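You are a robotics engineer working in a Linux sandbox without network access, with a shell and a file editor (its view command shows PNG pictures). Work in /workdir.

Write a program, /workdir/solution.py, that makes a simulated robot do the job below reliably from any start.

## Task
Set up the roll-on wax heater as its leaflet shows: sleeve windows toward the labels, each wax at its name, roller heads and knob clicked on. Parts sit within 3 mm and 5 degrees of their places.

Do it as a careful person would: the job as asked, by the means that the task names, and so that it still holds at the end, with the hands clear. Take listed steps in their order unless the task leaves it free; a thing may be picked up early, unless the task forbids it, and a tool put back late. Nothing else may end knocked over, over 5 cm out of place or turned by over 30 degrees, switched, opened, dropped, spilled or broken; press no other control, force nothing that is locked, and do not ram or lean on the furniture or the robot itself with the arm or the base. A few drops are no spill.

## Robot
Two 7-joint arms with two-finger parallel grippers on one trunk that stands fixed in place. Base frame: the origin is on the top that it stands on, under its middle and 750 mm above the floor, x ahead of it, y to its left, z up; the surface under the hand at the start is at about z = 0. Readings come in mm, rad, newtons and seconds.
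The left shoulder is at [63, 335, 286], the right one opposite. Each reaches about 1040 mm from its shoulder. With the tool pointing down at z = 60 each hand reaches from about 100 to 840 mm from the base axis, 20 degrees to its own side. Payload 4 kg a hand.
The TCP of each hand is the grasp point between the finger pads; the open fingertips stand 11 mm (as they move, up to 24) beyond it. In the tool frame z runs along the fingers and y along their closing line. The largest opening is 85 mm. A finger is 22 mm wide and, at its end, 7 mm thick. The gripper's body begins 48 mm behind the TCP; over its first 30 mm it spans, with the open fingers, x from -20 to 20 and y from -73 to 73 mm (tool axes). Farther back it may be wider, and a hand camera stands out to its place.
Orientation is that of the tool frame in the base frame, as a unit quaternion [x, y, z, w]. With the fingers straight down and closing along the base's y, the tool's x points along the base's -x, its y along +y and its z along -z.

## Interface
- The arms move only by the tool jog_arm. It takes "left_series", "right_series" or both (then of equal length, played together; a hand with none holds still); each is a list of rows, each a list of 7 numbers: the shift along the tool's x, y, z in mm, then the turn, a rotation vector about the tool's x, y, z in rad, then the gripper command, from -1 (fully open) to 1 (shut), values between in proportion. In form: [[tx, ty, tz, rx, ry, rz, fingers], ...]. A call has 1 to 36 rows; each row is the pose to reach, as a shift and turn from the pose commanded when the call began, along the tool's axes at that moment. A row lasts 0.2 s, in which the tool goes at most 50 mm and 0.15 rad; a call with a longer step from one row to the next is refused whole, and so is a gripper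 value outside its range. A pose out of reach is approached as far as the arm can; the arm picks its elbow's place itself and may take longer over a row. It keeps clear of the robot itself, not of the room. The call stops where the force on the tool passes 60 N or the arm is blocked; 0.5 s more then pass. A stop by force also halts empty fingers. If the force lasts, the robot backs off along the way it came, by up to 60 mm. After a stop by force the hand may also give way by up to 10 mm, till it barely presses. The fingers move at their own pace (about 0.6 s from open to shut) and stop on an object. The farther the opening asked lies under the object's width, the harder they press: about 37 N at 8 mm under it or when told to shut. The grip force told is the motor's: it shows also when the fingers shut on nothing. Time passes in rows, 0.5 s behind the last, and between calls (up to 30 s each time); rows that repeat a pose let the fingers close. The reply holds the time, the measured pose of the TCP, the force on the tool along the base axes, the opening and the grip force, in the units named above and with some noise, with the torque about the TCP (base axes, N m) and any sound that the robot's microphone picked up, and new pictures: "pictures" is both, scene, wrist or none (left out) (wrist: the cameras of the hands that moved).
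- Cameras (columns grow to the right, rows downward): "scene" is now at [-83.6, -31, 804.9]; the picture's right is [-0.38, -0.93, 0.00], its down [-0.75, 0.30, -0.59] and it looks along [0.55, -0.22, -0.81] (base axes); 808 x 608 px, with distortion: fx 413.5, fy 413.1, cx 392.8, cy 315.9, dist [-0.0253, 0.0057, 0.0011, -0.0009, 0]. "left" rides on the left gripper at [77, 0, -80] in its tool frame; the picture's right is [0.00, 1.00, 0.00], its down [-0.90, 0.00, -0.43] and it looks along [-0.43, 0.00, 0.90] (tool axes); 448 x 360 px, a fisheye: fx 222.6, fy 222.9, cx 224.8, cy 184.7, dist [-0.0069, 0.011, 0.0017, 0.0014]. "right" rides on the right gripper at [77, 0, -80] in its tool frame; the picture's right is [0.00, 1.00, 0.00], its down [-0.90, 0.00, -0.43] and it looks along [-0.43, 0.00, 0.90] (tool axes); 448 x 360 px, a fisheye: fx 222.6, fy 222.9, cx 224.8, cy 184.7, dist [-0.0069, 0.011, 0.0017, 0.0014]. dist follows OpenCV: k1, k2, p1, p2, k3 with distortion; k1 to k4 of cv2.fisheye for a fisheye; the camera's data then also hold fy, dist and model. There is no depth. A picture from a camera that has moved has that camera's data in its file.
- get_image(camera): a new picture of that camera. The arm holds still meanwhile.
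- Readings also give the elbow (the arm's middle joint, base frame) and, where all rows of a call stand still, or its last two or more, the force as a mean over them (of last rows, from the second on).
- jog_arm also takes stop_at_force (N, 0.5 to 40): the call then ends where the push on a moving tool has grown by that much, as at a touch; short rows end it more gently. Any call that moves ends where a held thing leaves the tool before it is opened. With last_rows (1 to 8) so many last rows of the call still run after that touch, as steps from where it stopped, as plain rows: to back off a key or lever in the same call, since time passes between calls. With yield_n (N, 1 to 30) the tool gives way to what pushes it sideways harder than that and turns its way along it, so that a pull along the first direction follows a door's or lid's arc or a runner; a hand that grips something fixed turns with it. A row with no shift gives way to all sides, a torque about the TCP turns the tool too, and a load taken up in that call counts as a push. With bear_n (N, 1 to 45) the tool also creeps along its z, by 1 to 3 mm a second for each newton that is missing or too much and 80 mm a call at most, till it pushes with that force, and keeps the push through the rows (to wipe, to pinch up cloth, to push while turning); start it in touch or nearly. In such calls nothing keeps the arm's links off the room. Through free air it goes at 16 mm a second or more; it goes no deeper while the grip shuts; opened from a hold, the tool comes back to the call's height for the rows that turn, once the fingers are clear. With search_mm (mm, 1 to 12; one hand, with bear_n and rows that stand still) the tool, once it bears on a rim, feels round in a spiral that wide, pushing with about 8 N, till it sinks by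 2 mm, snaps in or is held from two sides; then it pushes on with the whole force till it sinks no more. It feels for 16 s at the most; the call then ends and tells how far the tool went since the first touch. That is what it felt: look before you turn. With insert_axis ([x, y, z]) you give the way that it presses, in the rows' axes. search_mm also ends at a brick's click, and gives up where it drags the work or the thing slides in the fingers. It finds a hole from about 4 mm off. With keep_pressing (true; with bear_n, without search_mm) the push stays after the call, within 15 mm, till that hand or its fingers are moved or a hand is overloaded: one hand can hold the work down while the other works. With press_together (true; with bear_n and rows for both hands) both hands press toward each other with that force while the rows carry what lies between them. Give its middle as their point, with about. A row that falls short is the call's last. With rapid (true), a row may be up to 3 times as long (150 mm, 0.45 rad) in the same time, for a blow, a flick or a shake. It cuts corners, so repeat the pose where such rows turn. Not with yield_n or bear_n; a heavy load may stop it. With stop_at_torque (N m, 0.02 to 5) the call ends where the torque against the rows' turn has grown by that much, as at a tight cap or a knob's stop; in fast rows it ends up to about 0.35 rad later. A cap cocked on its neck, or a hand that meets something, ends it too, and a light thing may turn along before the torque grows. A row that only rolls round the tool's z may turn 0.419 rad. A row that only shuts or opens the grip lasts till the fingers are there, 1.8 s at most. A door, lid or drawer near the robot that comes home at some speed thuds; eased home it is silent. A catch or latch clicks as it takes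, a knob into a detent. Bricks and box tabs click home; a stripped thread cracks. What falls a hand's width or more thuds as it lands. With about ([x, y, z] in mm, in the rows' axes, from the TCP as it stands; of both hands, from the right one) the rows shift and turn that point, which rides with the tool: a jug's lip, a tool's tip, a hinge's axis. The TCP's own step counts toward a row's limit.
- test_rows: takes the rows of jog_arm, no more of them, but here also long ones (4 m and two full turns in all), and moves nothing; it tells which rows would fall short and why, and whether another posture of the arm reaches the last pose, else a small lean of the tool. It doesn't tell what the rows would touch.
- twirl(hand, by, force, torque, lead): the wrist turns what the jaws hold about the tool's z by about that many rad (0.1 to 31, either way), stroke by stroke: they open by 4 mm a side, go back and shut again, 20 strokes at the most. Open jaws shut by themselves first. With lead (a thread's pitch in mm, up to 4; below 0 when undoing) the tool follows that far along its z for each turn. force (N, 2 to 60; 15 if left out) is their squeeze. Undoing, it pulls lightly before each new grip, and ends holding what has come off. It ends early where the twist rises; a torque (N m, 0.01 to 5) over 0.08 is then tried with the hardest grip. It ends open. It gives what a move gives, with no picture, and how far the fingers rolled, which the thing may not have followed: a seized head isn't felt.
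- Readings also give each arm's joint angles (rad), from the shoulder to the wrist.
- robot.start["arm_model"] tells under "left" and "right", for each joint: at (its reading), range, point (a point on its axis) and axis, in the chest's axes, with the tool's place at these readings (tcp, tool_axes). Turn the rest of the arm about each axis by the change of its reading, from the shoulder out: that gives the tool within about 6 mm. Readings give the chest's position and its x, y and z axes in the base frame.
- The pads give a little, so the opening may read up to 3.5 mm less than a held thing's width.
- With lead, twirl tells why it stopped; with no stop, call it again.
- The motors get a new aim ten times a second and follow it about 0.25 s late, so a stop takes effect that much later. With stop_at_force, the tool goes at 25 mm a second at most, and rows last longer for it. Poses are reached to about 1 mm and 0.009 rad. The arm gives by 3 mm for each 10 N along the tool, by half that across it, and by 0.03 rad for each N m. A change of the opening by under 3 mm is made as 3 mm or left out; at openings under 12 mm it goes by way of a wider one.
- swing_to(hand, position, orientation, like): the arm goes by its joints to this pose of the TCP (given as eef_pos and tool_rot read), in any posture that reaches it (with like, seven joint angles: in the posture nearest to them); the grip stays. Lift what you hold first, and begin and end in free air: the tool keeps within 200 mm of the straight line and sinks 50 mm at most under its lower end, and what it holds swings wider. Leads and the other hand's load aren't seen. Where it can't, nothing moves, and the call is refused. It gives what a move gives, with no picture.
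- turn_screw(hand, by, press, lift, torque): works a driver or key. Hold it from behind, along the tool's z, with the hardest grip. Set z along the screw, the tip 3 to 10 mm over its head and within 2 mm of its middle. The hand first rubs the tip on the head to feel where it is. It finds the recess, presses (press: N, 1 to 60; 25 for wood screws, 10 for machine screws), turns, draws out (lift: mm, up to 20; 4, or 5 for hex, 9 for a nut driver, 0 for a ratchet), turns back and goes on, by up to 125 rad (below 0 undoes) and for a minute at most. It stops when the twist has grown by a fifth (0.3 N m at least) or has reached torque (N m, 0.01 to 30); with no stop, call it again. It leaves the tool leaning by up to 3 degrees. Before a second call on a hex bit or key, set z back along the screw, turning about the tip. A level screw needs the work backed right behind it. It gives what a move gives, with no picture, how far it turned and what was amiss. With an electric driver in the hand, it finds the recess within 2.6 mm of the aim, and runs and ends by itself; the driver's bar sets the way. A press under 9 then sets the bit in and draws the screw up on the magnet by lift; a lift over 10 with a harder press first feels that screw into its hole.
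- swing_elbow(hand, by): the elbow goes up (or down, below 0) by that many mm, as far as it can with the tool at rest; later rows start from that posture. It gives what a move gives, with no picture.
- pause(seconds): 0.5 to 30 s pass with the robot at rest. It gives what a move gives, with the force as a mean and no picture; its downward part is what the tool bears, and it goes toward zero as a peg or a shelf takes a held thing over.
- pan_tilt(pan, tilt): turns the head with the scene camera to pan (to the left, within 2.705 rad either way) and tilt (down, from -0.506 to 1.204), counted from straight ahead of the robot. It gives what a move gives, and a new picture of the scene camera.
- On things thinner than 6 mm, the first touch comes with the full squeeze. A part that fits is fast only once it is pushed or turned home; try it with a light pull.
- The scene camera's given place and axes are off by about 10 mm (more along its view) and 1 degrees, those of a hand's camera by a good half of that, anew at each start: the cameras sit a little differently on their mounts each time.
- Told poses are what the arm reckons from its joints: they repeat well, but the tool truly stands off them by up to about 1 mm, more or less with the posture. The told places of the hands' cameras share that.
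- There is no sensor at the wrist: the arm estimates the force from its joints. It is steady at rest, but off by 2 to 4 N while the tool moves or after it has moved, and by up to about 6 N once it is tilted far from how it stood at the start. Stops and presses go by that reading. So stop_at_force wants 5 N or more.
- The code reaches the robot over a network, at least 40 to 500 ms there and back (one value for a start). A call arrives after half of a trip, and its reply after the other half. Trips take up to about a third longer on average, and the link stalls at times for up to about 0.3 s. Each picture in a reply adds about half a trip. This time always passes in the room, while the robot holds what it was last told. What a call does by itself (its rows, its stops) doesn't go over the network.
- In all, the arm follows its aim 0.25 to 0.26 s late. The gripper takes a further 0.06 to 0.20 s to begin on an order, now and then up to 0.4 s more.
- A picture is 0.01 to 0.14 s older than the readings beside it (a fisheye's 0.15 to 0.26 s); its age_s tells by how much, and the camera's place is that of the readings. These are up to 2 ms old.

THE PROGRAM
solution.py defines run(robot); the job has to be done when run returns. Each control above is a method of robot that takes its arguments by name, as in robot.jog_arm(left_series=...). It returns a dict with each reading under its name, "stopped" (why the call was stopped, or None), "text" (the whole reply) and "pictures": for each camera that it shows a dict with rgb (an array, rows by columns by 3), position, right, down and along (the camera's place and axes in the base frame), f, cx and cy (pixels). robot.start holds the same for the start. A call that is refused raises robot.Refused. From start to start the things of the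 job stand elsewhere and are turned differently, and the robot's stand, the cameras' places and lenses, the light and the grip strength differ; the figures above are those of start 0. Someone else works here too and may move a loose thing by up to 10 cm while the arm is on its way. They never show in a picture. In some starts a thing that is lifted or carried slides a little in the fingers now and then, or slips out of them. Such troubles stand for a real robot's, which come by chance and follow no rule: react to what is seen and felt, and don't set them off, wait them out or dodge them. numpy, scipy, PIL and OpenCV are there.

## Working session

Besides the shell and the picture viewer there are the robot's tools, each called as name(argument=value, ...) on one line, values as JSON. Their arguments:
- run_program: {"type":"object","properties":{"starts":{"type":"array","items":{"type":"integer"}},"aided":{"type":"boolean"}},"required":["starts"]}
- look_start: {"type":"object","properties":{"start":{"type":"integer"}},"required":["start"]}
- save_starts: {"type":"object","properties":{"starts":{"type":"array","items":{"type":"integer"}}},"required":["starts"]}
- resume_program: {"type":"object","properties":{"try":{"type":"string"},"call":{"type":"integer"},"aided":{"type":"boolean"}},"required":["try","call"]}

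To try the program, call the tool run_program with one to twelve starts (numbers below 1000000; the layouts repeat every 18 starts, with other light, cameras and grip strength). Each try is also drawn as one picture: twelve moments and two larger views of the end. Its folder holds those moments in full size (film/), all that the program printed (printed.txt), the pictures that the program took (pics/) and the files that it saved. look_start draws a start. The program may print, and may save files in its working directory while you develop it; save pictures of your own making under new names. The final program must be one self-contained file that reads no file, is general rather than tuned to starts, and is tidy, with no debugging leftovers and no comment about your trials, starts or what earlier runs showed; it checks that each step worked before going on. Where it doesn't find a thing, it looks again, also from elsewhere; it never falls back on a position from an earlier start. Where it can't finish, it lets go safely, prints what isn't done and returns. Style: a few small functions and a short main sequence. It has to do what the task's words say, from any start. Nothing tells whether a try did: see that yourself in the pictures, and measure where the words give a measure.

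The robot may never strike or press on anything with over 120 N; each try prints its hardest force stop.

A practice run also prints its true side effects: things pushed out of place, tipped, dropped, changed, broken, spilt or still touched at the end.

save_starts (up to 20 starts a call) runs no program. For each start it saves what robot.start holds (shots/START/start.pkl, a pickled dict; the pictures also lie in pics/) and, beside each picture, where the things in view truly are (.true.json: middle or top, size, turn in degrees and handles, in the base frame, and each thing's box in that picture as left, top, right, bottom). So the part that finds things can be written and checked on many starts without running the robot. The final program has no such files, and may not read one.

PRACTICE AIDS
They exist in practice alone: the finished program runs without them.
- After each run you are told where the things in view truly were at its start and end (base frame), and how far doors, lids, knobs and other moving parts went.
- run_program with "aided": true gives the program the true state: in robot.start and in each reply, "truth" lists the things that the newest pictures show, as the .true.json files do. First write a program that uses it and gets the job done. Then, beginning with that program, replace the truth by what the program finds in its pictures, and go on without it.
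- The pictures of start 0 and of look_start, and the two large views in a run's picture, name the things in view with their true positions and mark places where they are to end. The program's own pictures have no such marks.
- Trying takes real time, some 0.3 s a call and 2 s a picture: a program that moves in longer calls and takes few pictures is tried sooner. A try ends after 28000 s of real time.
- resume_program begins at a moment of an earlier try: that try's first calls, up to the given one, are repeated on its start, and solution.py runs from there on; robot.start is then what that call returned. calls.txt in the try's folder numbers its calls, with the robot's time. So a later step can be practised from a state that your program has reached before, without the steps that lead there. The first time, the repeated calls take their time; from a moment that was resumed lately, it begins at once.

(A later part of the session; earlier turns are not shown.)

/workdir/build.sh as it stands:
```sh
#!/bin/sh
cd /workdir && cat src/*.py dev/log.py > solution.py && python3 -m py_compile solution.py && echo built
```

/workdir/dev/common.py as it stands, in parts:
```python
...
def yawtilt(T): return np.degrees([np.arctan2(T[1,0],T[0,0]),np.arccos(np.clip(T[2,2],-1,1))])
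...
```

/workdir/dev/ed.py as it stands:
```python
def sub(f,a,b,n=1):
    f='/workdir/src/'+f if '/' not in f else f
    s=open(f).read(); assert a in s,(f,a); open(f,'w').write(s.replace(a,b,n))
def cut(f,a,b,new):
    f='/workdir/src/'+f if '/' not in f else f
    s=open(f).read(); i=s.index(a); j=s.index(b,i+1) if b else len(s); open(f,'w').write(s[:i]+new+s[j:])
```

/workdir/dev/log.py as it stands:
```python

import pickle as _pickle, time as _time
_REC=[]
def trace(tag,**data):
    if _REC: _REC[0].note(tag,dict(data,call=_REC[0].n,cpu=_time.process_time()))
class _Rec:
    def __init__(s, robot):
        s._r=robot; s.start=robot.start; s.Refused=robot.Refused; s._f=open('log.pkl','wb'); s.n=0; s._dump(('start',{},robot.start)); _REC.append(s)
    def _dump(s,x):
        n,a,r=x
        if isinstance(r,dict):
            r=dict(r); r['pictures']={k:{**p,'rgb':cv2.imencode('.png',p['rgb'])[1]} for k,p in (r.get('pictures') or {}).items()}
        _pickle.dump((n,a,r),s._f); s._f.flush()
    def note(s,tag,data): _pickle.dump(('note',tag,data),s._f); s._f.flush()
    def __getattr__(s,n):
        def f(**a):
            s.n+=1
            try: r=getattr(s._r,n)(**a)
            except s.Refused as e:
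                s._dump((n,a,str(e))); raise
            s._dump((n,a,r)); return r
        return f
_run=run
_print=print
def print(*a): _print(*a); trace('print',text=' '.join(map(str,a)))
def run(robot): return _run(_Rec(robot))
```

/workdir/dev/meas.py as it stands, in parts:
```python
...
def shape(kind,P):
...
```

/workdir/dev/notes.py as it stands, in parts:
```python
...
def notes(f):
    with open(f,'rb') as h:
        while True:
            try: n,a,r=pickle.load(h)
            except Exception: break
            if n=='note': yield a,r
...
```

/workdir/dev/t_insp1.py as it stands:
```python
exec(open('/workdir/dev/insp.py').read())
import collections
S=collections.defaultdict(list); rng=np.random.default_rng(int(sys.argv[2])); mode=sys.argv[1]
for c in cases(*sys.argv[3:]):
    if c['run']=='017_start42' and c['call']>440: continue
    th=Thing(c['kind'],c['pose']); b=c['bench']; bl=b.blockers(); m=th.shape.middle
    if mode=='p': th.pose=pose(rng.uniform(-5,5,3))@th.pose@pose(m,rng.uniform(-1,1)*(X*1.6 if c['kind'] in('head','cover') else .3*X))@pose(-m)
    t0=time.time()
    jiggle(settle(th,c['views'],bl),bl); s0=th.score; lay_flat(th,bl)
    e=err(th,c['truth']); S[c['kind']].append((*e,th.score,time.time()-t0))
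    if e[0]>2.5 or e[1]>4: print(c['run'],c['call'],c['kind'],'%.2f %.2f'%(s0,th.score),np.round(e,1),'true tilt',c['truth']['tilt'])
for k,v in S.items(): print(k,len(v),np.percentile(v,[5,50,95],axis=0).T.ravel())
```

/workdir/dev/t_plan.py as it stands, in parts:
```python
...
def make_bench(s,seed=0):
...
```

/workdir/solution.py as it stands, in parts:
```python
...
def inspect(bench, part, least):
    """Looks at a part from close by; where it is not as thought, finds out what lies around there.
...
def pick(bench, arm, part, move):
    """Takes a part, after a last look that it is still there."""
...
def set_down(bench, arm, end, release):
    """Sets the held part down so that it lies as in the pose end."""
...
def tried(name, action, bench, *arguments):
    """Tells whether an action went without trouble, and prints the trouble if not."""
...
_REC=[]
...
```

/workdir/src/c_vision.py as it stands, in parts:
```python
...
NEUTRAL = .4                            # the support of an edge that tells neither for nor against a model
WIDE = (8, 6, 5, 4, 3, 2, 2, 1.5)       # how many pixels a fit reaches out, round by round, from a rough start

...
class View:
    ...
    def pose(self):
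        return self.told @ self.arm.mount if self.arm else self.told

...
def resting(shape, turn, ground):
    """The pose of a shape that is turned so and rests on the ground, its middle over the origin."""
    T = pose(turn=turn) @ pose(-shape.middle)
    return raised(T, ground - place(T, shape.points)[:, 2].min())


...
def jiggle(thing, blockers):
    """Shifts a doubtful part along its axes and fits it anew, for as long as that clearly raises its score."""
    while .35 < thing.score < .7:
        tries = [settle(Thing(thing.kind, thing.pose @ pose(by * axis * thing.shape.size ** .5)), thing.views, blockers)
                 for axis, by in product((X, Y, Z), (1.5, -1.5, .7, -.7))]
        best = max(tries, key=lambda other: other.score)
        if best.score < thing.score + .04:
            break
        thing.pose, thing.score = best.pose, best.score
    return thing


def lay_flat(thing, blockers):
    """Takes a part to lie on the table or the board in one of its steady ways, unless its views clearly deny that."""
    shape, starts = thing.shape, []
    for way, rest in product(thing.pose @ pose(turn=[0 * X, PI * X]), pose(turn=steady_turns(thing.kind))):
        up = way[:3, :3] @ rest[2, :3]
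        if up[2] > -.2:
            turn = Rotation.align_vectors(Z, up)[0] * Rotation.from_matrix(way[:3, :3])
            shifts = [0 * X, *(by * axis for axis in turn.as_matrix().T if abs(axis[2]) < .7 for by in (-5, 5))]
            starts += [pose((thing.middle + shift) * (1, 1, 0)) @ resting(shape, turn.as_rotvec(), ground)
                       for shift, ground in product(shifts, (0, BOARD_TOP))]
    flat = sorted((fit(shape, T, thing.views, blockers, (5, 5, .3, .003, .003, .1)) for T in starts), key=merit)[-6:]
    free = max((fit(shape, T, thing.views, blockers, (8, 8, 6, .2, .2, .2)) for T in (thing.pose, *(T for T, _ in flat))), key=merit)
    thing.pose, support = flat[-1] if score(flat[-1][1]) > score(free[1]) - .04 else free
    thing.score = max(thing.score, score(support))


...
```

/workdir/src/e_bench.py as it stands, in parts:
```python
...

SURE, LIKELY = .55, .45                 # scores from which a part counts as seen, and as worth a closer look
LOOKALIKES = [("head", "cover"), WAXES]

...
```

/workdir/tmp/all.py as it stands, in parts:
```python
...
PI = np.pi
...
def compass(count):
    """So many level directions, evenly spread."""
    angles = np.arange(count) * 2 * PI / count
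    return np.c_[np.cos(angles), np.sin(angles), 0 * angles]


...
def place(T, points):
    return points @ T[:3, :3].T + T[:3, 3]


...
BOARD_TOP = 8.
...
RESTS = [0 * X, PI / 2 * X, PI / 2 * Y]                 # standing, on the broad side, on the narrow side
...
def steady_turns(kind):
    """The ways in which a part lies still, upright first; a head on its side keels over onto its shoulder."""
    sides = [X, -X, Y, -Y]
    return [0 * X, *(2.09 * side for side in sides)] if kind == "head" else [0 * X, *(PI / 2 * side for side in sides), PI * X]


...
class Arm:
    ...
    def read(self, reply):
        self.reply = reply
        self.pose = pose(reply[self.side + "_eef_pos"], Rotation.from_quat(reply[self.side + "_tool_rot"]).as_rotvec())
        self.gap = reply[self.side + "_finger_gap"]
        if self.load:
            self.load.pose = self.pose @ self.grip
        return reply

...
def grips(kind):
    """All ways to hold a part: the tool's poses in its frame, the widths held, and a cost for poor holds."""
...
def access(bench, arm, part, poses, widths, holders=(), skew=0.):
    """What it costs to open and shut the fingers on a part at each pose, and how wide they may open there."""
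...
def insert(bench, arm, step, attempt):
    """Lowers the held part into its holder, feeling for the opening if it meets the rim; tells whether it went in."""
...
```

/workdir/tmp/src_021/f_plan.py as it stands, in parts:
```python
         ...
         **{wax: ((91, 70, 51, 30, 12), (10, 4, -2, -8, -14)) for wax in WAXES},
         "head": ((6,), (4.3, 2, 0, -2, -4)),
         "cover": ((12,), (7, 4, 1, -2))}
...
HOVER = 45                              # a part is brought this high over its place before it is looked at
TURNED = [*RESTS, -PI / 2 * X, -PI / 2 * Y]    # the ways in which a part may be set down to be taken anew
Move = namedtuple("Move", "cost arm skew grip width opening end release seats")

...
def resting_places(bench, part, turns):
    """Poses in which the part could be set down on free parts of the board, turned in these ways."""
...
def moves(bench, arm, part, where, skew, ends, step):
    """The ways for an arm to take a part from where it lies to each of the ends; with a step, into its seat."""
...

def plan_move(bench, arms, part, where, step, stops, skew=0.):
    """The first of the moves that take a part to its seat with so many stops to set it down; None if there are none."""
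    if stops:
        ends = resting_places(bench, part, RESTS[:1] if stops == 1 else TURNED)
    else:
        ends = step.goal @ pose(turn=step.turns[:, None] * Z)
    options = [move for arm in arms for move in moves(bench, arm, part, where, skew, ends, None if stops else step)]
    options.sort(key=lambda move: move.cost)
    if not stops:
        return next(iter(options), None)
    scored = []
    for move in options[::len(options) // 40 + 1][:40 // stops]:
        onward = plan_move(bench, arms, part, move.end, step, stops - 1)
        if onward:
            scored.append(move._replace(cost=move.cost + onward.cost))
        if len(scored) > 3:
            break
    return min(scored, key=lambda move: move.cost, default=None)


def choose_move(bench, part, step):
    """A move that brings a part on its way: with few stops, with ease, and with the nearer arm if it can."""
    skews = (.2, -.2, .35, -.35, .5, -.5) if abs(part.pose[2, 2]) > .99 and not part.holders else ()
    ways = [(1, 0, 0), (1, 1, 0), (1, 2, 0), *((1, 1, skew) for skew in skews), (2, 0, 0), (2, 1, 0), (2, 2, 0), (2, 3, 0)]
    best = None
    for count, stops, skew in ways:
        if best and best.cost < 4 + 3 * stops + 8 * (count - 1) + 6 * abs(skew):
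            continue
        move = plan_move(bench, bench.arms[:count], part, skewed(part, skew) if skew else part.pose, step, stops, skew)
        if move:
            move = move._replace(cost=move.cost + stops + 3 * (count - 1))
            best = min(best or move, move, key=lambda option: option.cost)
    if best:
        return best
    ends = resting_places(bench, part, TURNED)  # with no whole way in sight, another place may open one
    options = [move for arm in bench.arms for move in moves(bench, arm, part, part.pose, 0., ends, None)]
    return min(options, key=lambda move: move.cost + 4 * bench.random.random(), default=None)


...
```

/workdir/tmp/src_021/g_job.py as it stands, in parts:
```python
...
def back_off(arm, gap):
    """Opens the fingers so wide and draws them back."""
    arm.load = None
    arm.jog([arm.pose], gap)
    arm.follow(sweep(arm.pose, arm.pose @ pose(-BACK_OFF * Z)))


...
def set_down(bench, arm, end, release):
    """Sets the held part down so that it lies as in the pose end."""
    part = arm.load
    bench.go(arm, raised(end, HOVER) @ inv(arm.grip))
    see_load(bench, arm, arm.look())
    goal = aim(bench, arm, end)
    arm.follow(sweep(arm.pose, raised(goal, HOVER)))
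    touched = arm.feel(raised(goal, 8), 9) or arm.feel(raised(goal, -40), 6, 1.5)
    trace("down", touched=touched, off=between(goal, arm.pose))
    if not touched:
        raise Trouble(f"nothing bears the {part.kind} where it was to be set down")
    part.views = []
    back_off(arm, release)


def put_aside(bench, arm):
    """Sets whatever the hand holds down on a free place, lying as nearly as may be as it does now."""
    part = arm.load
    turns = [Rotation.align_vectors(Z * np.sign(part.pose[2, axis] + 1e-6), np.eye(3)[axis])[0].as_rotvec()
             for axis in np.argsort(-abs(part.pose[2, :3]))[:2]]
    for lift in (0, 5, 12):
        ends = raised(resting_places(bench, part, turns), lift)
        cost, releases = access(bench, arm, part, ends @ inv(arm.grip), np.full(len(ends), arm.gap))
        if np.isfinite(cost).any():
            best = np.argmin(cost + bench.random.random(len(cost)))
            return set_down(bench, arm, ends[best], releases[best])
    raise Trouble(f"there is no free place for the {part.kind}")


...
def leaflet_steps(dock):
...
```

```bash
cd /workdir && cat > tmp/e.py <<'EOF'
exec(open('/workdir/dev/ed.py').read())
sub('c_vision.py','''            shifts = [0 * X, *(by * axis for axis in turn.as_matrix().T if abs(axis[2]) < .7 for by in (-5, 5))]
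''','''            level = [axis for axis in turn.as_matrix().T if abs(axis[2]) < .7 and thing.score < CLEAR]
            shifts = [0 * X, *(by * axis for axis in level for by in (-10, -5, 5, 10))]
''')
sub('c_vision.py','    while .35 < thing.score < .7:','    while .35 < thing.score < CLEAR:')
sub('c_vision.py','''WIDE = (''','''LIKELY, SURE, CLEAR = .45, .55, .7      # scores from which a part is worth a closer look, counts as seen, and is well fitted
WIDE = (''')
sub('e_bench.py','''SURE, LIKELY = .55, .45                 # scores from which a part counts as seen, and as worth a closer look
''','')
EOF
python3 tmp/e.py
export OMP_NUM_THREADS=1; (timeout 570 python3 dev/t_insp1.py p 1 head > tmp/o1 2>&1 & timeout 570 python3 dev/t_insp1.py n 0 sleeve honey rose aloe knob > tmp/o2 2>&1; wait); cat tmp/o1; echo; cat tmp/o2; cat dev/t_plan.py dev/t_drop.py
```

```text
exec(open('/workdir/dev/common.py').read())
import json
class FR:
    def __init__(s,st): s.start=st
def truth_things(s):
    out={}
    for f in ('scene','left','right'):
        for t in json.load(open(f'/workdir/shots/{s}/pics/000_{f}.true.json'))['things']:
            if t['name'] in KIND: out[(t['name'],tuple(t['centre']))]=t
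    return list(out.values())
def thing_of(t,board,rng):
    k=KIND[t['name']]; sh=SHAPES[k]; tilt=t['tilt']; h=t['foot_top_z'][1]-t['foot_top_z'][0]
    R=pose(turn=np.radians(t['yaw'])*Z)
    if tilt>60:
        ax=X if abs(h-sh.size[1])<abs(h-sh.size[0]) else Y
        R=R@pose(turn=np.radians(tilt)*ax*rng.choice([-1,1]))
    elif tilt>2:
        y=place(inv(board.pose),np.array(t['centre'])); a=board.pose[:3,0]*-np.sign(y[1]) if abs(abs(y[1])-100)<abs(abs(y[0])-380) else board.pose[:3,1]*np.sign(y[0])
        R=pose(turn=np.radians(tilt)*a)@R
    T=pose(t['centre'])@R@pose(-CEN[k]*Z)
    if k=='leaflet': T=T@pose((0,-96.5,0))
    if tilt<=2: T[2,3]=t['foot_top_z'][0]
    th=Thing(k,T); th.score=1; return th
def make_bench(s,seed=0):
    rng=np.random.default_rng(seed)
    st=pickle.load(open(f'/workdir/shots/{s}/start.pkl','rb')); b=Bench(FR(st)); tr=truth_things(s)
    b.dock=thing_of([t for t in tr if t['name']=='heater dock'][0],None,rng)
    bt=[t for t in tr if t['name']=='wax board']
    b.board=thing_of(bt[0],None,rng) if bt else Thing('board',b.dock.pose@pose((0,-42,-8)))
    b.leaflet=thing_of([t for t in tr if 'leaflet' in t['name']][0],None,rng)
    b.loose=[thing_of(t,b.board,rng) for t in tr if KIND[t['name']] in PARTS]
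    b.arms.sort(key=lambda arm: norm(arm.shoulder - b.dock.middle)); b.headroom=125
    for a in b.arms: a.pose=pose(a.shoulder + (300, 200 * a.sign, 130), (a.sign * .6 + PI) * Z) @ DOWN; a.parked=True
    return b
read_labels=lambda dock: WAXES
def dry(b):
    out=[]
    for step in leaflet_steps(b.dock):
        txt=step.kind[:2]+':'; t0=time.time()
        for part in [p for p in b.loose if p.kind==step.kind]:
            m=choose_move(b,part,step)
            if m: break
        for n in range(5):
            if m is None: txt+='NONE%s'%part.middle.round(); break
            a=m.arm; part.pose=skewed(part,m.skew); txt+=("S%.2f"%m.skew if m.skew else ""); pre=part.pose@m.grip@pose(-BACK_OFF*Z); a.load=None; a.gap=85
            r1=b.route(a,pre,m.opening); a.pose=raised(part.pose@m.grip,25); a.gap=m.width; a.load=part; a.grip=inv(m.grip)
            goal=raised(m.end@m.grip,step.depth+HOVER if m.seats else 25); r2=b.route(a,goal,m.width); a.load=None; a.pose=m.end@m.grip@pose(-BACK_OFF*Z)
            lean=lambda T: int(round(np.degrees(np.arccos(-T[2,2].clip(-1,1)))))
            plain=m.seats and m.cost<3.6 and r1 is not None and r2 is not None and a is b.arms[0]
            txt+='.' if plain else '[%s%.1f %d>%d w%d o%d/%d%s%s]'%('' if a is b.arms[0] else 'OTHER ',m.cost,lean(part.pose@m.grip),lean(m.end@m.grip),m.width,m.opening-m.width,m.release-m.width,' NOROUTE1' if r1 is None else '',' NOROUTE2' if r2 is None else '')
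            if a is not b.arms[0]: a.pose=pose(a.shoulder + (300, 200 * a.sign, 130), (a.sign * .6 + PI) * Z) @ DOWN
            part.pose=m.end
            if m.seats: break
            m=choose_move(b,part,step)
        part.pose=step.goal; step.part=part; b.loose.remove(part); b.seated.append(part)
        out.append(txt+('(%.0fs)'%(time.time()-t0) if time.time()-t0>4 else ''))
    return ' '.join(out)
if __name__=='__main__':
    for s in map(int,sys.argv[1:]): print(s,dry(make_bench(s)),flush=True)
exec(open('/workdir/dev/t_plan.py').read().split("if __name__")[0])
# parts dropped at random along their way: is there a plan?
seed=int(sys.argv[1]); rng=np.random.default_rng(seed); t_end=time.time()+float(sys.argv[2]); out=[]
while time.time()<t_end:
    s=int(rng.integers(18)); b=make_bench(s); steps=leaflet_steps(b.dock); k=int(rng.integers(13))
    for step in steps[:k]:
        part=[p for p in b.loose if p.kind==step.kind][0]; part.pose=step.goal; step.part=part; b.loose.remove(part); b.seated.append(part)
    step=steps[k]; part=[p for p in b.loose if p.kind==step.kind][0]
    for _ in range(50):
        f=rng.random()**2; xy=((1-f)*part.middle+f*step.goal[:3,3]+rng.normal(0,30,3))*(1,1,0)
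        ri=int(rng.choice(6,p=[.3,.2,.2,.075,.075,.15] if part.shape.size[2]<50 else [.15,.35,.35,.07,.07,.01])); turn=[0*X,PI/2*X,-PI/2*X,PI/2*Y,-PI/2*Y,PI*X][ri]
        T=pose(xy,rng.uniform(0,2*PI)*Z)@resting(part.shape,turn,b.ground(xy))
        if clearance((T@part.shape.blocks)[None],np.concatenate([TRUNK,solids(b.things(part))]))[0]>0: break
    part.pose=T; t0=time.time(); m=choose_move(b,part,step)
    gap=clearance((T@part.shape.blocks)[None],solids(b.things(part)))[0]
    out.append((s,k,part.kind,ri,m is not None,T))
    if m is None or time.time()-t0>25: print(s,part.kind,'rest',ri,'at dock',place(inv(b.dock.pose),part.middle).round(),'gap %.0f'%gap,'NONE' if m is None else 'cost %.1f'%m.cost,'%.0fs'%(time.time()-t0),flush=True)
print(len(out),'cases',sum(not o[4] for o in out),'none'); pickle.dump(out,open('/workdir/tmp/drop%d.pkl'%seed,'wb'))
```

```bash
cd /workdir && cat > tmp/e.py <<'EOF'
exec(open('/workdir/dev/ed.py').read())
sub('f_plan.py','''TURNED = [*RESTS, -PI / 2 * X, -PI / 2 * Y]    # the ways in which a part may be set down to be taken anew
''','')
sub('f_plan.py','resting_places(bench, part, RESTS[:1] if stops == 1 else TURNED)','resting_places(bench, part, steady_turns(part.kind)[:1 if stops == 1 else 5])')
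sub('f_plan.py','''    ends = resting_places(bench, part, TURNED)  # with no whole way in sight, another place may open one''','''    ends = resting_places(bench, part, steady_turns(part.kind)[:5])     # with no whole way in sight, another place may open one''')
sub('f_plan.py','"head": ((6,), (4.3, 2, 0, -2, -4)),','"head": ((6, 9, 12), (7, 4.3, 2, 0, -2, -4)),')
cut('g_job.py','''    turns = [Rotation.align_vectors(Z * np.sign''','''    for lift in (0, 5, 12):''','''    turns = sorted(steady_turns(part.kind), key=lambda turn: -pose(turn=turn)[2, :3] @ part.pose[2, :3])[:2]
''')
EOF
python3 tmp/e.py; cat > dev/t_chain.py <<'EOF'
exec(open('/workdir/dev/t_plan.py').read().split("if __name__")[0])
rng=np.random.default_rng(0)
for s in map(int,sys.argv[2:]):
  for kind in sys.argv[1].split(','):
    txt=''
    for turn in steady_turns(kind)[1::2]+([2.5*X] if kind=='head' else []):
        b=make_bench(s); steps=leaflet_steps(b.dock); k=[i for i,st in enumerate(steps) if st.kind==kind][-1]
        for step in steps[:k]:
            part=[p for p in b.loose if p.kind==step.kind][0]; part.pose=step.goal; step.part=part; b.loose.remove(part); b.seated.append(part)
        step=steps[k]; part=[p for p in b.loose if p.kind==step.kind][0]
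        part.pose=pose(part.middle*(1,1,0),rng.uniform(0,6.3)*Z)@resting(part.shape,turn,8); t0=time.time(); txt+=' | %s%.0f:'%('XY'[abs(turn).argmax()],np.degrees(norm(turn)))
        for n in range(5):
            m=choose_move(b,part,step)
            if not m: txt+='NONE'; break
            lean=lambda T: int(round(np.degrees(np.arccos(-T[2,2].clip(-1,1)))))
            txt+='[%.1f %d>%d w%d t%.0f]'%(m.cost,lean(part.pose@m.grip),lean(m.end@m.grip),m.width,yawtilt(m.end)[1]); part.pose=m.end
            if m.seats: break
        txt+='%.0fs'%(time.time()-t0)
    print(s,kind,txt,flush=True)
EOF
export OMP_NUM_THREADS=1; (timeout 500 python3 dev/t_chain.py head 17 5 8 10 > tmp/o1 2>&1 & timeout 500 python3 dev/t_chain.py cover,knob 17 8 > tmp/o2 2>&1; wait); cat tmp/o1 tmp/o2
```

```text
17 cover  | X90:[4.8 30>60 w56 t0][0.2 0>0 w32 t0]0s | Y90:[4.1 30>60 w32 t0][0.2 0>0 w32 t0]0s | X180:[9.6 30>60 w56 t90][4.9 30>60 w56 t0][0.2 0>0 w32 t0]2s
17 knob  | X90:[6.5 45>45 w30 t0][0.6 0>0 w30 t0]3s | Y90:[5.9 45>45 w30 t0][0.6 0>0 w30 t0]3s | X180:[15.8 30>60 w30 t90][7.7 0>0 w30 t90][6.1 45>45 w30 t0][0.8 0>0 w30 t0]34s
8 cover  | X90:[10.1 0>0 w56 t90][5.0 30>60 w56 t0][0.2 0>0 w32 t0]2s | Y90:[5.6 15>15 w32 t90][3.9 30>60 w32 t0][0.2 0>0 w32 t0]3s | X180:[15.2 30>60 w32 t90][4.0 30>60 w32 t0][0.2 0>0 w32 t0]1s
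8 knob  | X90:[9.9 33>33 w30 t90][5.2 60>30 w30 t0][0.6 0>0 w30 t0]17s | Y90:[7.2 47>45 w30 t0][0.6 0>0 w30 t0]4s | X180:[13.4 30>60 w30 t90][6.7 45>45 w30 t0][0.6 0>0 w30 t0]7s
```

```bash
cd /workdir && cat > tmp/t.py <<'EOF'
exec(open('/workdir/dev/t_plan.py').read().split("if __name__")[0])
b=make_bench(17); part=[p for p in b.loose if p.kind=='head'][0]; arm=b.arms[0]
H,W,C=grips('head'); print(len(H))
pitch=np.degrees(np.arccos(-H[:,2,2].clip(-1,1))).round()
def ok(T):
    return np.isfinite(access(b,arm,part,T@H,W)[0])
spot=part.middle*(1,1,0)
for name,turn in (('up',0*X),('X120',2.09*X),('Y120',2.09*Y),('X143',2.5*X)):
    good=np.any([ok(pose(spot,y*Z)@resting(part.shape,turn,8)) for y in np.arange(12)*PI/6],0)
    print(name,{int(w):sorted({int(p) for p in pitch[good&(W==w)]}) for w in (32,56)})
    if name=='up': up=good
    else: print('  both',(good&up).sum())
EOF
python3 tmp/t.py
```

```text
1508
up {32: [0, 15, 30, 45, 60], 56: [0, 15, 30, 45, 60]}
X120 {32: [], 56: [60, 75, 90, 105, 120, 135, 150, 165, 180]}
  both 0
Y120 {32: [60, 75, 90, 105, 120, 135, 150, 165, 180], 56: []}
  both 0
X143 {32: [150, 165, 180], 56: [90, 105, 120, 135, 150, 165, 180]}
  both 0
```

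```bash
cd /workdir && cat > tmp/e.py <<'EOF'
exec(open('/workdir/dev/ed.py').read())
sub('f_plan.py','"head": ((6, 9, 12), (7, 4.3, 2, 0, -2, -4)),','"head": ((6,), (4.3, 2, 0, -2, -4)),')
cut('f_plan.py','def plan_move(','def choose_move(','''def righted(part, T):
    """The pose into which a part drops when it is let go on the board at the pose T, upright or nearly so."""
    turn = Rotation.align_vectors(Z, T[:3, 2])[0] * Rotation.from_matrix(T[:3, :3])
    return pose(place(T, part.shape.middle) * (1, 1, 0)) @ resting(part.shape, turn.as_rotvec(), BOARD_TOP)


def plan_move(bench, arms, part, where, step, stops, skew=0.):
    """The first of the moves that take a part to its seat with so many stops to set it down; None if there are none.

    At the last stop it stands upright; a low part may be let go there leaning, for it rights itself.
    """
    if not stops:
        ends = step.goal @ pose(turn=step.turns[:, None] * Z)
        options = [move for arm in arms for move in moves(bench, arm, part, where, skew, ends, step)]
        return min(options, key=lambda move: move.cost, default=None)
    leans = [.5 * way for way in compass(4) if part.shape.size[2] < 30 and where[2, 2] < .7]
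    ends = resting_places(bench, part, [0 * X, *leans] if stops == 1 else steady_turns(part.kind)[:5])
    options = [move._replace(cost=move.cost + (.7 < move.end[2, 2] < .99))
               for arm in arms for move in moves(bench, arm, part, where, skew, ends, None)]
    options.sort(key=lambda move: move.cost)
    scored = []
    for move in options[::len(options) // 40 + 1][:40 // stops]:
        onward = plan_move(bench, arms, part, righted(part, move.end) if stops == 1 else move.end, step, stops - 1)
        if onward:
            scored.append(move._replace(cost=move.cost + onward.cost))
        if len(scored) > 3:
            break
    return min(scored, key=lambda move: move.cost, default=None)


''')
EOF
python3 tmp/e.py; sed -i 's/part.pose=m.end$/part.pose=righted(part,m.end) if .7<m.end[2,2]<.99 else m.end/' dev/t_chain.py dev/t_plan.py
export OMP_NUM_THREADS=1; (timeout 500 python3 dev/t_chain.py head 17 5 8 10 > tmp/o1 2>&1 & timeout 500 python3 dev/t_chain.py cover,knob 17 8 > tmp/o2 2>&1; wait); cat tmp/o1 tmp/o2
```

```text
17 head  | X120:[8.4 0>0 w56 t120][6.4 30>61 w56 t29][0.7 0>0 w32 t0]3s | Y120:[7.0 30>61 w32 t29][0.7 0>0 w32 t0]0s | X143:[8.6 8>15 w56 t120][6.4 30>61 w56 t29][0.7 0>0 w32 t0]4s
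5 head  | X120:[6.6 30>61 w56 t29][0.7 0>0 w32 t0]1s | Y120:[5.8 30>61 w32 t29][0.7 0>0 w32 t0]0s | X143:[8.8 8>15 w56 t120][6.6 30>61 w56 t29][0.7 0>0 w32 t0]4s
8 head  | X120:[8.7 0>0 w56 t120][6.7 30>61 w56 t29][0.7 0>0 w32 t0]3s | Y120:[5.5 30>61 w32 t29][0.7 0>0 w32 t0]1s | X143:[9.0 8>15 w56 t120][6.7 30>61 w56 t29][0.7 0>0 w32 t0]4s
10 head  | X120:[8.0 45>46 w56 t29][0.8 0>0 w32 t0]0s | Y120:[9.2 45>46 w32 t29][0.8 0>0 w32 t0]0s | X143:[11.2 23>0 w56 t120][8.0 45>46 w56 t29][0.8 0>0 w32 t0]3s
17 cover  | X90:[3.9 30>31 w56 t29][0.2 0>0 w32 t0]1s | Y90:[3.2 30>31 w32 t29][0.2 0>0 w32 t0]1s | X180:[8.7 30>60 w56 t90][4.0 30>31 w56 t29][0.2 0>0 w32 t0]4s
17 knob  | X90:[4.4 30>31 w30 t29][0.6 0>0 w30 t0]3s | Y90:[4.3 30>31 w30 t29][0.6 0>0 w30 t0]3s | X180:[9.6 30>60 w30 t90][4.5 15>46 w30 t29][0.6 0>0 w30 t0]7s
8 cover  | X90:[8.7 0>61 w56 t29][0.2 0>0 w32 t0]0s | Y90:[4.9 15>15 w32 t90][3.2 30>31 w32 t29][0.2 0>0 w32 t0]5s | X180:[13.7 45>45 w32 t90][4.6 15>15 w32 t90][3.3 30>31 w32 t29][0.2 0>0 w32 t0]7s
8 knob  | X90:[9.0 33>33 w30 t90][4.3 30>31 w30 t29][0.6 0>0 w30 t0]17s | Y90:[6.0 33>33 w30 t29][0.6 0>0 w30 t0]4s | X180:[9.8 30>60 w30 t90][4.4 30>31 w30 t29][0.6 0>0 w30 t0]11s
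```

```bash
cd /workdir && cat > tmp/e.py <<'EOF'
exec(open('/workdir/dev/ed.py').read())
sub('g_job.py','''    part.views = []
    back_off(arm, release)
''','''    back_off(arm, release)
    part.pose, part.views = righted(part, part.pose) if end[2, 2] > .7 else part.pose, []
''')
EOF
python3 tmp/e.py; python3 dev/notes.py 021_start77 508 560 | cut -c1-170 | head -48
```

```text
508 inspect kind=head found=0.64 [ 635.6 -334.     7.7] y143 t22
508 move name=aloe roller head side=right cost=4.91 seats=True skew=0 grip=[ 0.   0.  26.3] y90 t180 end=[ 477.9 -251.   135.9] y-45 t0 part=[ 635.6 -334.     7.7] y143 t
510 pick n=127 score=0.57 off=[0.4 0.2 0.1 | -0.2 -0.1 0.3]
513 shut gap=55.90 off=[-0.0 0.7 0.3 | -0.2 -0.5 -0.3]
517 load n=93 kept=0.41 slid=0.54 off=[7.2 0.3 -0.8 | 0.1 -27.6 0.0]
517 holder n=67 first=0.72 score=0.72 off=[0.6 -0.2 -0.0 | -0.0 0.0 -0.1]
521 load n=103 kept=0.56 slid=0.57 off=[0.2 -0.0 0.1 | -0.0 0.1 -0.0]
521 holder n=12 first=0.23 score=0.31 off=[-3.0 3.7 0.0 | -0.0 -0.0 0.0]
522 early over=20.64
524 load n=105 kept=0.36 slid=0.53 off=[4.8 0.0 -11.0 | 0.0 1.4 -0.0]
524 holder n=12 first=0.10 score=0.23 off=[3.0 3.2 0.0 | -0.0 0.0 -0.0]
527 load n=105 kept=0.55 slid=0.55 off=[-0.1 0.1 -0.4 | 0.0 -0.1 -0.0]
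527 holder n=10 first=0.00 score=0.12 off=[3.0 3.3 0.0 | -0.0 -0.0 0.0]
528 early over=20.57
530 load n=100 kept=0.36 slid=0.55 off=[10.1 -0.1 -6.3 | -0.0 -2.7 0.0]
530 holder n=0 first=0.00 score=0.00 off=[0.0 0.0 -0.0 | 0.0 -0.0 0.0]
533 load n=100 kept=0.53 slid=0.54 off=[0.2 -0.1 0.1 | -0.0 0.1 -0.0]
533 holder n=10 first=0.00 score=0.40 off=[-0.0 2.1 -0.0 | 0.0 0.0 -0.0]
534 early over=18.02
536 load n=100 kept=0.35 slid=0.53 off=[4.1 0.0 -8.6 | -0.0 0.1 0.0]
536 holder n=10 first=0.00 score=0.38 off=[-0.0 2.0 -0.0 | 0.0 0.0 -0.0]
539 load n=100 kept=0.50 slid=0.55 off=[0.3 -0.0 -0.0 | 0.0 0.1 -0.0]
539 holder n=0 first=0.00 score=0.00 off=[0.0 0.0 -0.0 | 0.0 -0.0 0.0]
540 early over=17.72
542 load n=100 kept=0.33 slid=0.54 off=[4.4 -0.1 -8.3 | -0.0 -0.2 -0.0]
542 holder n=10 first=0.00 score=0.34 off=[-0.0 3.2 0.0 | -0.0 -0.0 0.0]
545 load n=100 kept=0.54 slid=0.54 off=[0.1 0.1 -0.1 | 0.0 0.1 -0.0]
545 holder n=2 first=0.00 score=0.16 off=[3.0 2.7 -0.0 | 0.0 -0.0 0.0]
546 early over=17.50
548 load n=98 kept=0.39 slid=0.55 off=[3.5 0.0 -12.3 | -0.0 -3.0 0.0]
548 holder n=12 first=0.38 score=0.38 off=[-0.0 0.3 0.0 | -0.0 -0.0 0.0]
551 load n=98 kept=0.53 slid=0.54 off=[-0.0 0.1 -0.2 | 0.0 -0.3 0.0]
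551 holder n=0 first=0.00 score=0.00 off=[0.0 0.0 -0.0 | 0.0 -0.0 0.0]
552 early over=19.91
553 print text=aloe roller head: the aloe roller head does not go in
557 load n=102 kept=0.27 slid=0.52 off=[7.9 -0.1 -4.9 | -0.0 -3.2 -0.0]
560 down touched=True off=[5.1 -0.0 -8.7 | 0.1 -0.1 0.3]
```

```bash
cd /workdir && cat > dev/x_turn.py <<'EOF'
_take=take_stock
def take_stock(bench):
    _take(bench); arm=bench.arms[0]; done=[]
    def turn_over(bench,kind,seq):
        for turn in seq:
            c=[p for p in bench.loose if p.kind==kind and p.score>SURE and p not in done]
            c.sort(key=lambda p:(p.pose[2,2]>.7,abs(norm((p.middle-arm.shoulder)[:2])-450)))
            part=inspect(bench,c[0],.5)
            if not part: return
            m=min(moves(bench,arm,part,part.pose,0,resting_places(bench,part,turn),None),key=lambda m:m.cost,default=None)
            if not m: return print('no way to turn',kind)
            pick(bench,arm,part,m); set_down(bench,arm,m.end,m.release)
        done.append(part)
    sx,sy=[PI/2*X,-PI/2*X],[PI/2*Y,-PI/2*Y]
    for kind,seq in (('head',[sx]),('head',[sy]),('cover',[sy]),('cover',[sx,[PI*X]]),('knob',[sx,[PI*X]])):
        tried('turn',turn_over,bench,kind,seq)
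    print('prelude over',_REC[0].n)
    bench.loose=[]; _take(bench)
EOF
./build.sh && cat dev/x_turn.py >> solution.py && python3 -m py_compile solution.py
```

```text
built
```

run_program(starts=[3,10,6,9], aided=true)

```text
start 3: the program ran to its end; ended at 1618 s after 594 calls; force stops 0; side effects: none; picture: runs/022_start3/film.png
truly, at the start (base frame, mm): heater dock middle [505.0, -297.0, 32.0], turned -46.0 degrees; heating sleeve middle [196.0, -143.0, 52.0], turned -46.0 degrees; honey roll-on cartridge middle [771.0, -508.0, 63.0], turned -24.0 degrees; roller cover middle [268.0, -220.0, 20.0], turned -46.0 degrees; heating sleeve middle [230.0, -63.0, 52.0], turned -102.0 degrees; rose roll-on cartridge middle [543.0, -663.0, 55.0], turned -13.0 degrees; roller cover middle [337.0, -186.0, 20.0], turned 137.0 degrees; heating sleeve middle [418.0, -17.0, 44.0], turned -119.0 degrees; aloe roll-on cartridge middle [731.0, -573.0, 63.0], turned -99.0 degrees; roller cover middle [369.0, -122.0, 20.0], turned -46.0 degrees; roller head middle [529.0, -470.0, 23.0], turned 118.0 degrees; roller head middle [662.0, -521.0, 23.0], turned 103.0 degrees; roller head middle [712.0, -448.0, 23.0], turned -112.0 degrees; heat knob middle [364.0, -274.0, 18.0], turned 131.0 degrees; wax board middle [475.0, -326.0, 4.0], turned -46.0 degrees; wax heater leaflet middle [682.0, -197.0, 133.0], turned -43.0 degrees
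truly, at the end (base frame, mm): heater dock middle [506.0, -297.0, 32.0], turned -46.0 degrees; heating sleeve middle [558.0, -338.0, 68.0], turned -46.0 degrees; honey roll-on cartridge middle [439.0, -216.0, 89.0], turned -46.0 degrees; roller cover middle [498.0, -277.0, 160.0], turned -46.0 degrees; heating sleeve middle [439.0, -216.0, 68.0], turned -46.0 degrees; rose roll-on cartridge middle [498.0, -277.0, 89.0], turned -46.0 degrees; roller cover middle [439.0, -216.0, 160.0], turned -47.0 degrees; heating sleeve middle [497.0, -277.0, 68.0], turned -46.0 degrees; aloe roll-on cartridge middle [558.0, -338.0, 89.0], turned -46.0 degrees; roller cover middle [558.0, -339.0, 160.0], turned -46.0 degrees; roller head middle [498.0, -277.0, 150.0], turned 134.0 degrees; roller head middle [558.0, -338.0, 150.0], turned -46.0 degrees; roller head middle [439.0, -216.0, 151.0], turned -46.0 degrees; heat knob middle [598.0, -386.0, 54.0], turned 172.0 degrees
no way to turn cover
no way to turn knob
prelude over 98
honey cover: the cover is not where it was
The heater is set up.

start 10: the program ran to its end; ended at 1573 s after 626 calls; force stops 0; side effects: none; picture: runs/022_start10/film.png
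truly, at the start (base frame, mm): heater dock middle [496.0, 281.0, 32.0], turned -135.0 degrees; heating sleeve middle [591.0, 566.0, 52.0], turned -70.0 degrees; honey roll-on cartridge middle [276.0, 63.0, 63.0], turned 1.0 degrees; roller cover middle [550.0, 501.0, 20.0], turned 12.0 degrees; heating sleeve middle [697.0, 541.0, 52.0], turned -135.0 degrees; rose roll-on cartridge middle [81.0, 165.0, 25.0], turned 145.0 degrees; roller cover middle [619.0, 470.0, 20.0], turned -135.0 degrees; heating sleeve middle [838.0, 370.0, 44.0], turned -85.0 degrees; aloe roll-on cartridge middle [210.0, -55.0, 13.0], turned 166.0 degrees; roller cover middle [668.0, 421.0, 20.0], turned -135.0 degrees; roller head middle [349.0, 267.0, 23.0], turned -134.0 degrees; roller head middle [308.0, 159.0, 23.0], turned -135.0 degrees; roller head middle [366.0, 50.0, 20.0], turned 146.0 degrees; heat knob middle [453.0, 422.0, 18.0], turned 104.0 degrees; wax heater leaflet middle [645.0, 151.0, 133.0], turned -138.0 degrees; client towel middle [143.0, -137.0, 29.0], its own corners [[43.0, -102.0, 3.0], [175.0, -136.0, 3.0], [273.0, -212.0, 3.0], [53.0, -80.0, 29.0]], 19% lying open
truly, at the end (base frame, mm): heater dock middle [497.0, 281.0, 32.0], turned -135.0 degrees; heating sleeve middle [517.0, 289.0, 68.0], turned -135.0 degrees; honey roll-on cartridge middle [577.0, 350.0, 89.0], turned 45.0 degrees; roller cover middle [459.0, 229.0, 160.0], turned -135.0 degrees; heating sleeve middle [577.0, 350.0, 68.0], turned -135.0 degrees; rose roll-on cartridge middle [517.0, 290.0, 89.0], turned -135.0 degrees; roller cover middle [518.0, 290.0, 160.0], turned -135.0 degrees; heating sleeve middle [458.0, 229.0, 68.0], turned -135.0 degrees; aloe roll-on cartridge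 middle [458.0, 229.0, 89.0], turned -135.0 degrees; roller cover middle [578.0, 350.0, 160.0], turned -135.0 degrees; roller head middle [458.0, 229.0, 151.0], turned -135.0 degrees; roller head middle [577.0, 350.0, 151.0], turned 45.0 degrees; roller head middle [517.0, 290.0, 151.0], turned -135.0 degrees; heat knob middle [410.0, 188.0, 54.0], turned 122.0 degrees; gel polish bottle middle [552.0, -358.0, 171.0], turned 139.0 degrees; gel polish bottle middle [599.0, -405.0, 171.0], turned 131.0 degrees
no way to turn head
no way to turn head
no way to turn cover
no way to turn knob
prelude over 112
The heater is set up.

start 6: the program ran to its end; ended at 1664 s after 619 calls; force stops 0; side effects: none; picture: runs/022_start6/film.png
truly, at the start (base frame, mm): heater dock middle [426.0, -211.0, 32.0], turned -45.0 degrees; heating sleeve middle [127.0, -99.0, 52.0], turned 56.0 degrees; honey roll-on cartridge middle [707.0, -448.0, 63.0], turned 102.0 degrees; roller cover middle [353.0, -315.0, 20.0], turned -151.0 degrees; heating sleeve middle [127.0, -1.0, 52.0], turned 50.0 degrees; rose roll-on cartridge middle [554.0, -489.0, 63.0], turned 7.0 degrees; roller cover middle [297.0, -252.0, 20.0], turned 135.0 degrees; heating sleeve middle [306.0, 39.0, 48.0], turned -167.0 degrees; aloe roll-on cartridge middle [619.0, -423.0, 63.0], turned 133.0 degrees; roller cover middle [333.0, -26.0, 19.0], turned 52.0 degrees; roller head middle [430.0, -387.0, 23.0], turned 150.0 degrees; roller head middle [548.0, -399.0, 23.0], turned -45.0 degrees; roller head middle [598.0, -350.0, 23.0], turned -45.0 degrees; heat knob middle [216.0, -210.0, 16.0], turned -47.0 degrees; wax heater leaflet middle [603.0, -124.0, 133.0], turned -48.0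 degrees; wax board middle [396.0, -240.0, 4.0], turned -45.0 degrees
truly, at the end (base frame, mm): heater dock middle [426.0, -210.0, 32.0], turned -45.0 degrees; heating sleeve middle [418.0, -191.0, 68.0], turned -45.0 degrees; honey roll-on cartridge middle [358.0, -131.0, 89.0], turned -45.0 degrees; roller cover middle [418.0, -191.0, 160.0], turned 135.0 degrees; heating sleeve middle [479.0, -251.0, 68.0], turned -45.0 degrees; rose roll-on cartridge middle [418.0, -191.0, 89.0], turned -45.0 degrees; roller cover middle [479.0, -250.0, 160.0], turned -45.0 degrees; heating sleeve middle [358.0, -131.0, 68.0], turned -45.0 degrees; aloe roll-on cartridge middle [479.0, -251.0, 89.0], turned 135.0 degrees; roller cover middle [359.0, -131.0, 160.0], turned -45.0 degrees; roller head middle [418.0, -191.0, 150.0], turned 135.0 degrees; roller head middle [479.0, -251.0, 150.0], turned -45.0 degrees; roller head middle [358.0, -131.0, 151.0], turned 135.0 degrees; heat knob middle [520.0, -298.0, 54.0], turned -85.0 degrees
no way to turn head
no way to turn cover
no way to turn cover
turn: the knob is not where it was
prelude over 90
knob: the fingers met something on their way to the knob
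The heater is set up.

start 9: the program ran to its end; ended at 1586 s after 576 calls; force stops 0; side effects: none; picture: runs/022_start9/film.png
truly, at the start (base frame, mm): heater dock middle [496.0, -281.0, 32.0], turned -45.0 degrees; heating sleeve middle [194.0, -148.0, 52.0], turned -168.0 degrees; honey roll-on cartridge middle [757.0, -522.0, 63.0], turned -44.0 degrees; roller cover middle [297.0, -297.0, 18.0], turned 37.0 degrees; heating sleeve middle [237.0, -81.0, 52.0], turned -45.0 degrees; rose roll-on cartridge middle [564.0, -649.0, 55.0], turned 180.0 degrees; roller cover middle [271.0, -177.0, 20.0], turned 58.0 degrees; heating sleeve middle [360.0, 21.0, 44.0], turned 74.0 degrees; aloe roll-on cartridge middle [504.0, -459.0, 63.0], turned 142.0 degrees; roller cover middle [357.0, -110.0, 20.0], turned -45.0 degrees; roller head middle [569.0, -520.0, 23.0], turned -45.0 degrees; roller head middle [619.0, -470.0, 23.0], turned -45.0 degrees; roller head middle [695.0, -432.0, 23.0], turned -100.0 degrees; heat knob middle [359.0, -247.0, 18.0], turned -49.0 degrees; wax heater leaflet middle [680.0, -176.0, 133.0], turned -48.0 degrees; wax board middle [467.0, -311.0, 4.0], turned -45.0 degrees
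truly, at the end (base frame, mm): heater dock middle [498.0, -281.0, 32.0], turned -45.0 degrees; heating sleeve middle [550.0, -321.0, 68.0], turned -45.0 degrees; honey roll-on cartridge middle [429.0, -201.0, 89.0], turned -45.0 degrees; roller cover middle [490.0, -261.0, 160.0], turned -45.0 degrees; heating sleeve middle [490.0, -261.0, 68.0], turned -45.0 degrees; rose roll-on cartridge middle [490.0, -261.0, 89.0], turned 135.0 degrees; roller cover middle [430.0, -202.0, 160.0], turned -44.0 degrees; heating sleeve middle [429.0, -201.0, 68.0], turned -45.0 degrees; aloe roll-on cartridge middle [550.0, -322.0, 89.0], turned 135.0 degrees; roller cover middle [550.0, -322.0, 160.0], turned 135.0 degrees; roller head middle [550.0, -322.0, 150.0], turned 135.0 degrees; roller head middle [490.0, -261.0, 150.0], turned -45.0 degrees; roller head middle [429.0, -201.0, 150.0], turned -45.0 degrees; heat knob middle [591.0, -369.0, 54.0], turned -102.0 degrees
no way to turn head
turn: the cover has slid so that the hand has no room to put it in its place
no way to turn knob
prelude over 104
The heater is set up.
```

```bash
cd /workdir && ./build.sh && cat > dev/t_moves.py <<'EOF'
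import sys,glob,os,numpy as np
sys.path.insert(0,'/workdir/dev'); from notes import notes
tilt=lambda T: round(np.degrees(np.arccos(np.clip(T[2,2],-1,1))))
for f in sorted(glob.glob('/workdir/runs/%s/log.pkl'%sys.argv[1])):
    o=[]
    for t,d in notes(f):
        if t=='move' and (not d['seats'] or tilt(d['part'])>8): o.append('%d %s:%d>%d%s'%(d['call'],d['name'].split()[-1],tilt(d['part']),tilt(d['end']),'S' if d['seats'] else ''))
        if t=='inspect' and not d['found']: o.append('%d ?%s'%(d['call'],d['kind']))
        if t=='print': o.append('%d "%s"'%(d['call'],d['text'][:60]))
        if t in('search','push'): o.append('%d %s'%(d['call'],t))
    print(f.split('/')[-2],'; '.join(o))
EOF
python3 dev/t_moves.py '022*'
```

```text
built
022_start10 50 "no way to turn head"; 56 "no way to turn head"; 62 "no way to turn cover"; 112 "no way to turn knob"; 112 "prelude over 112"; 246 sleeve:0>0; 322 cartridge:90>90; 342 cartridge:90>0; 389 cartridge:90>0; 470 head:11>0S; 626 "The heater is set up."
022_start3 93 "no way to turn cover"; 98 "no way to turn knob"; 98 "prelude over 98"; 402 ?head; 408 head:121>29; 460 "honey cover: the cover is not where it was"; 534 ?cover; 538 cover:90>28; 594 "The heater is set up."
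022_start6 47 "no way to turn head"; 77 "no way to turn cover"; 82 "no way to turn cover"; 90 "turn: the knob is not where it was"; 90 "prelude over 90"; 133 knob:0>1; 158 "knob: the fingers met something on their way to the knob"; 249 search; 430 search; 442 ?head; 452 ?head; 458 head:123>120; 477 head:120>29; 528 cover:12>0S; 619 "The heater is set up."
022_start9 71 "no way to turn head"; 88 "turn: the cover has slid so that the hand has no room to put"; 104 "no way to turn knob"; 104 "prelude over 104"; 415 search; 421 head:120>29; 498 cover:12>0S; 522 search; 534 ?cover; 576 "The heater is set up."
```

```bash
cd /workdir && ./build.sh && cp -r src tmp/src_023
```

```text
built
```

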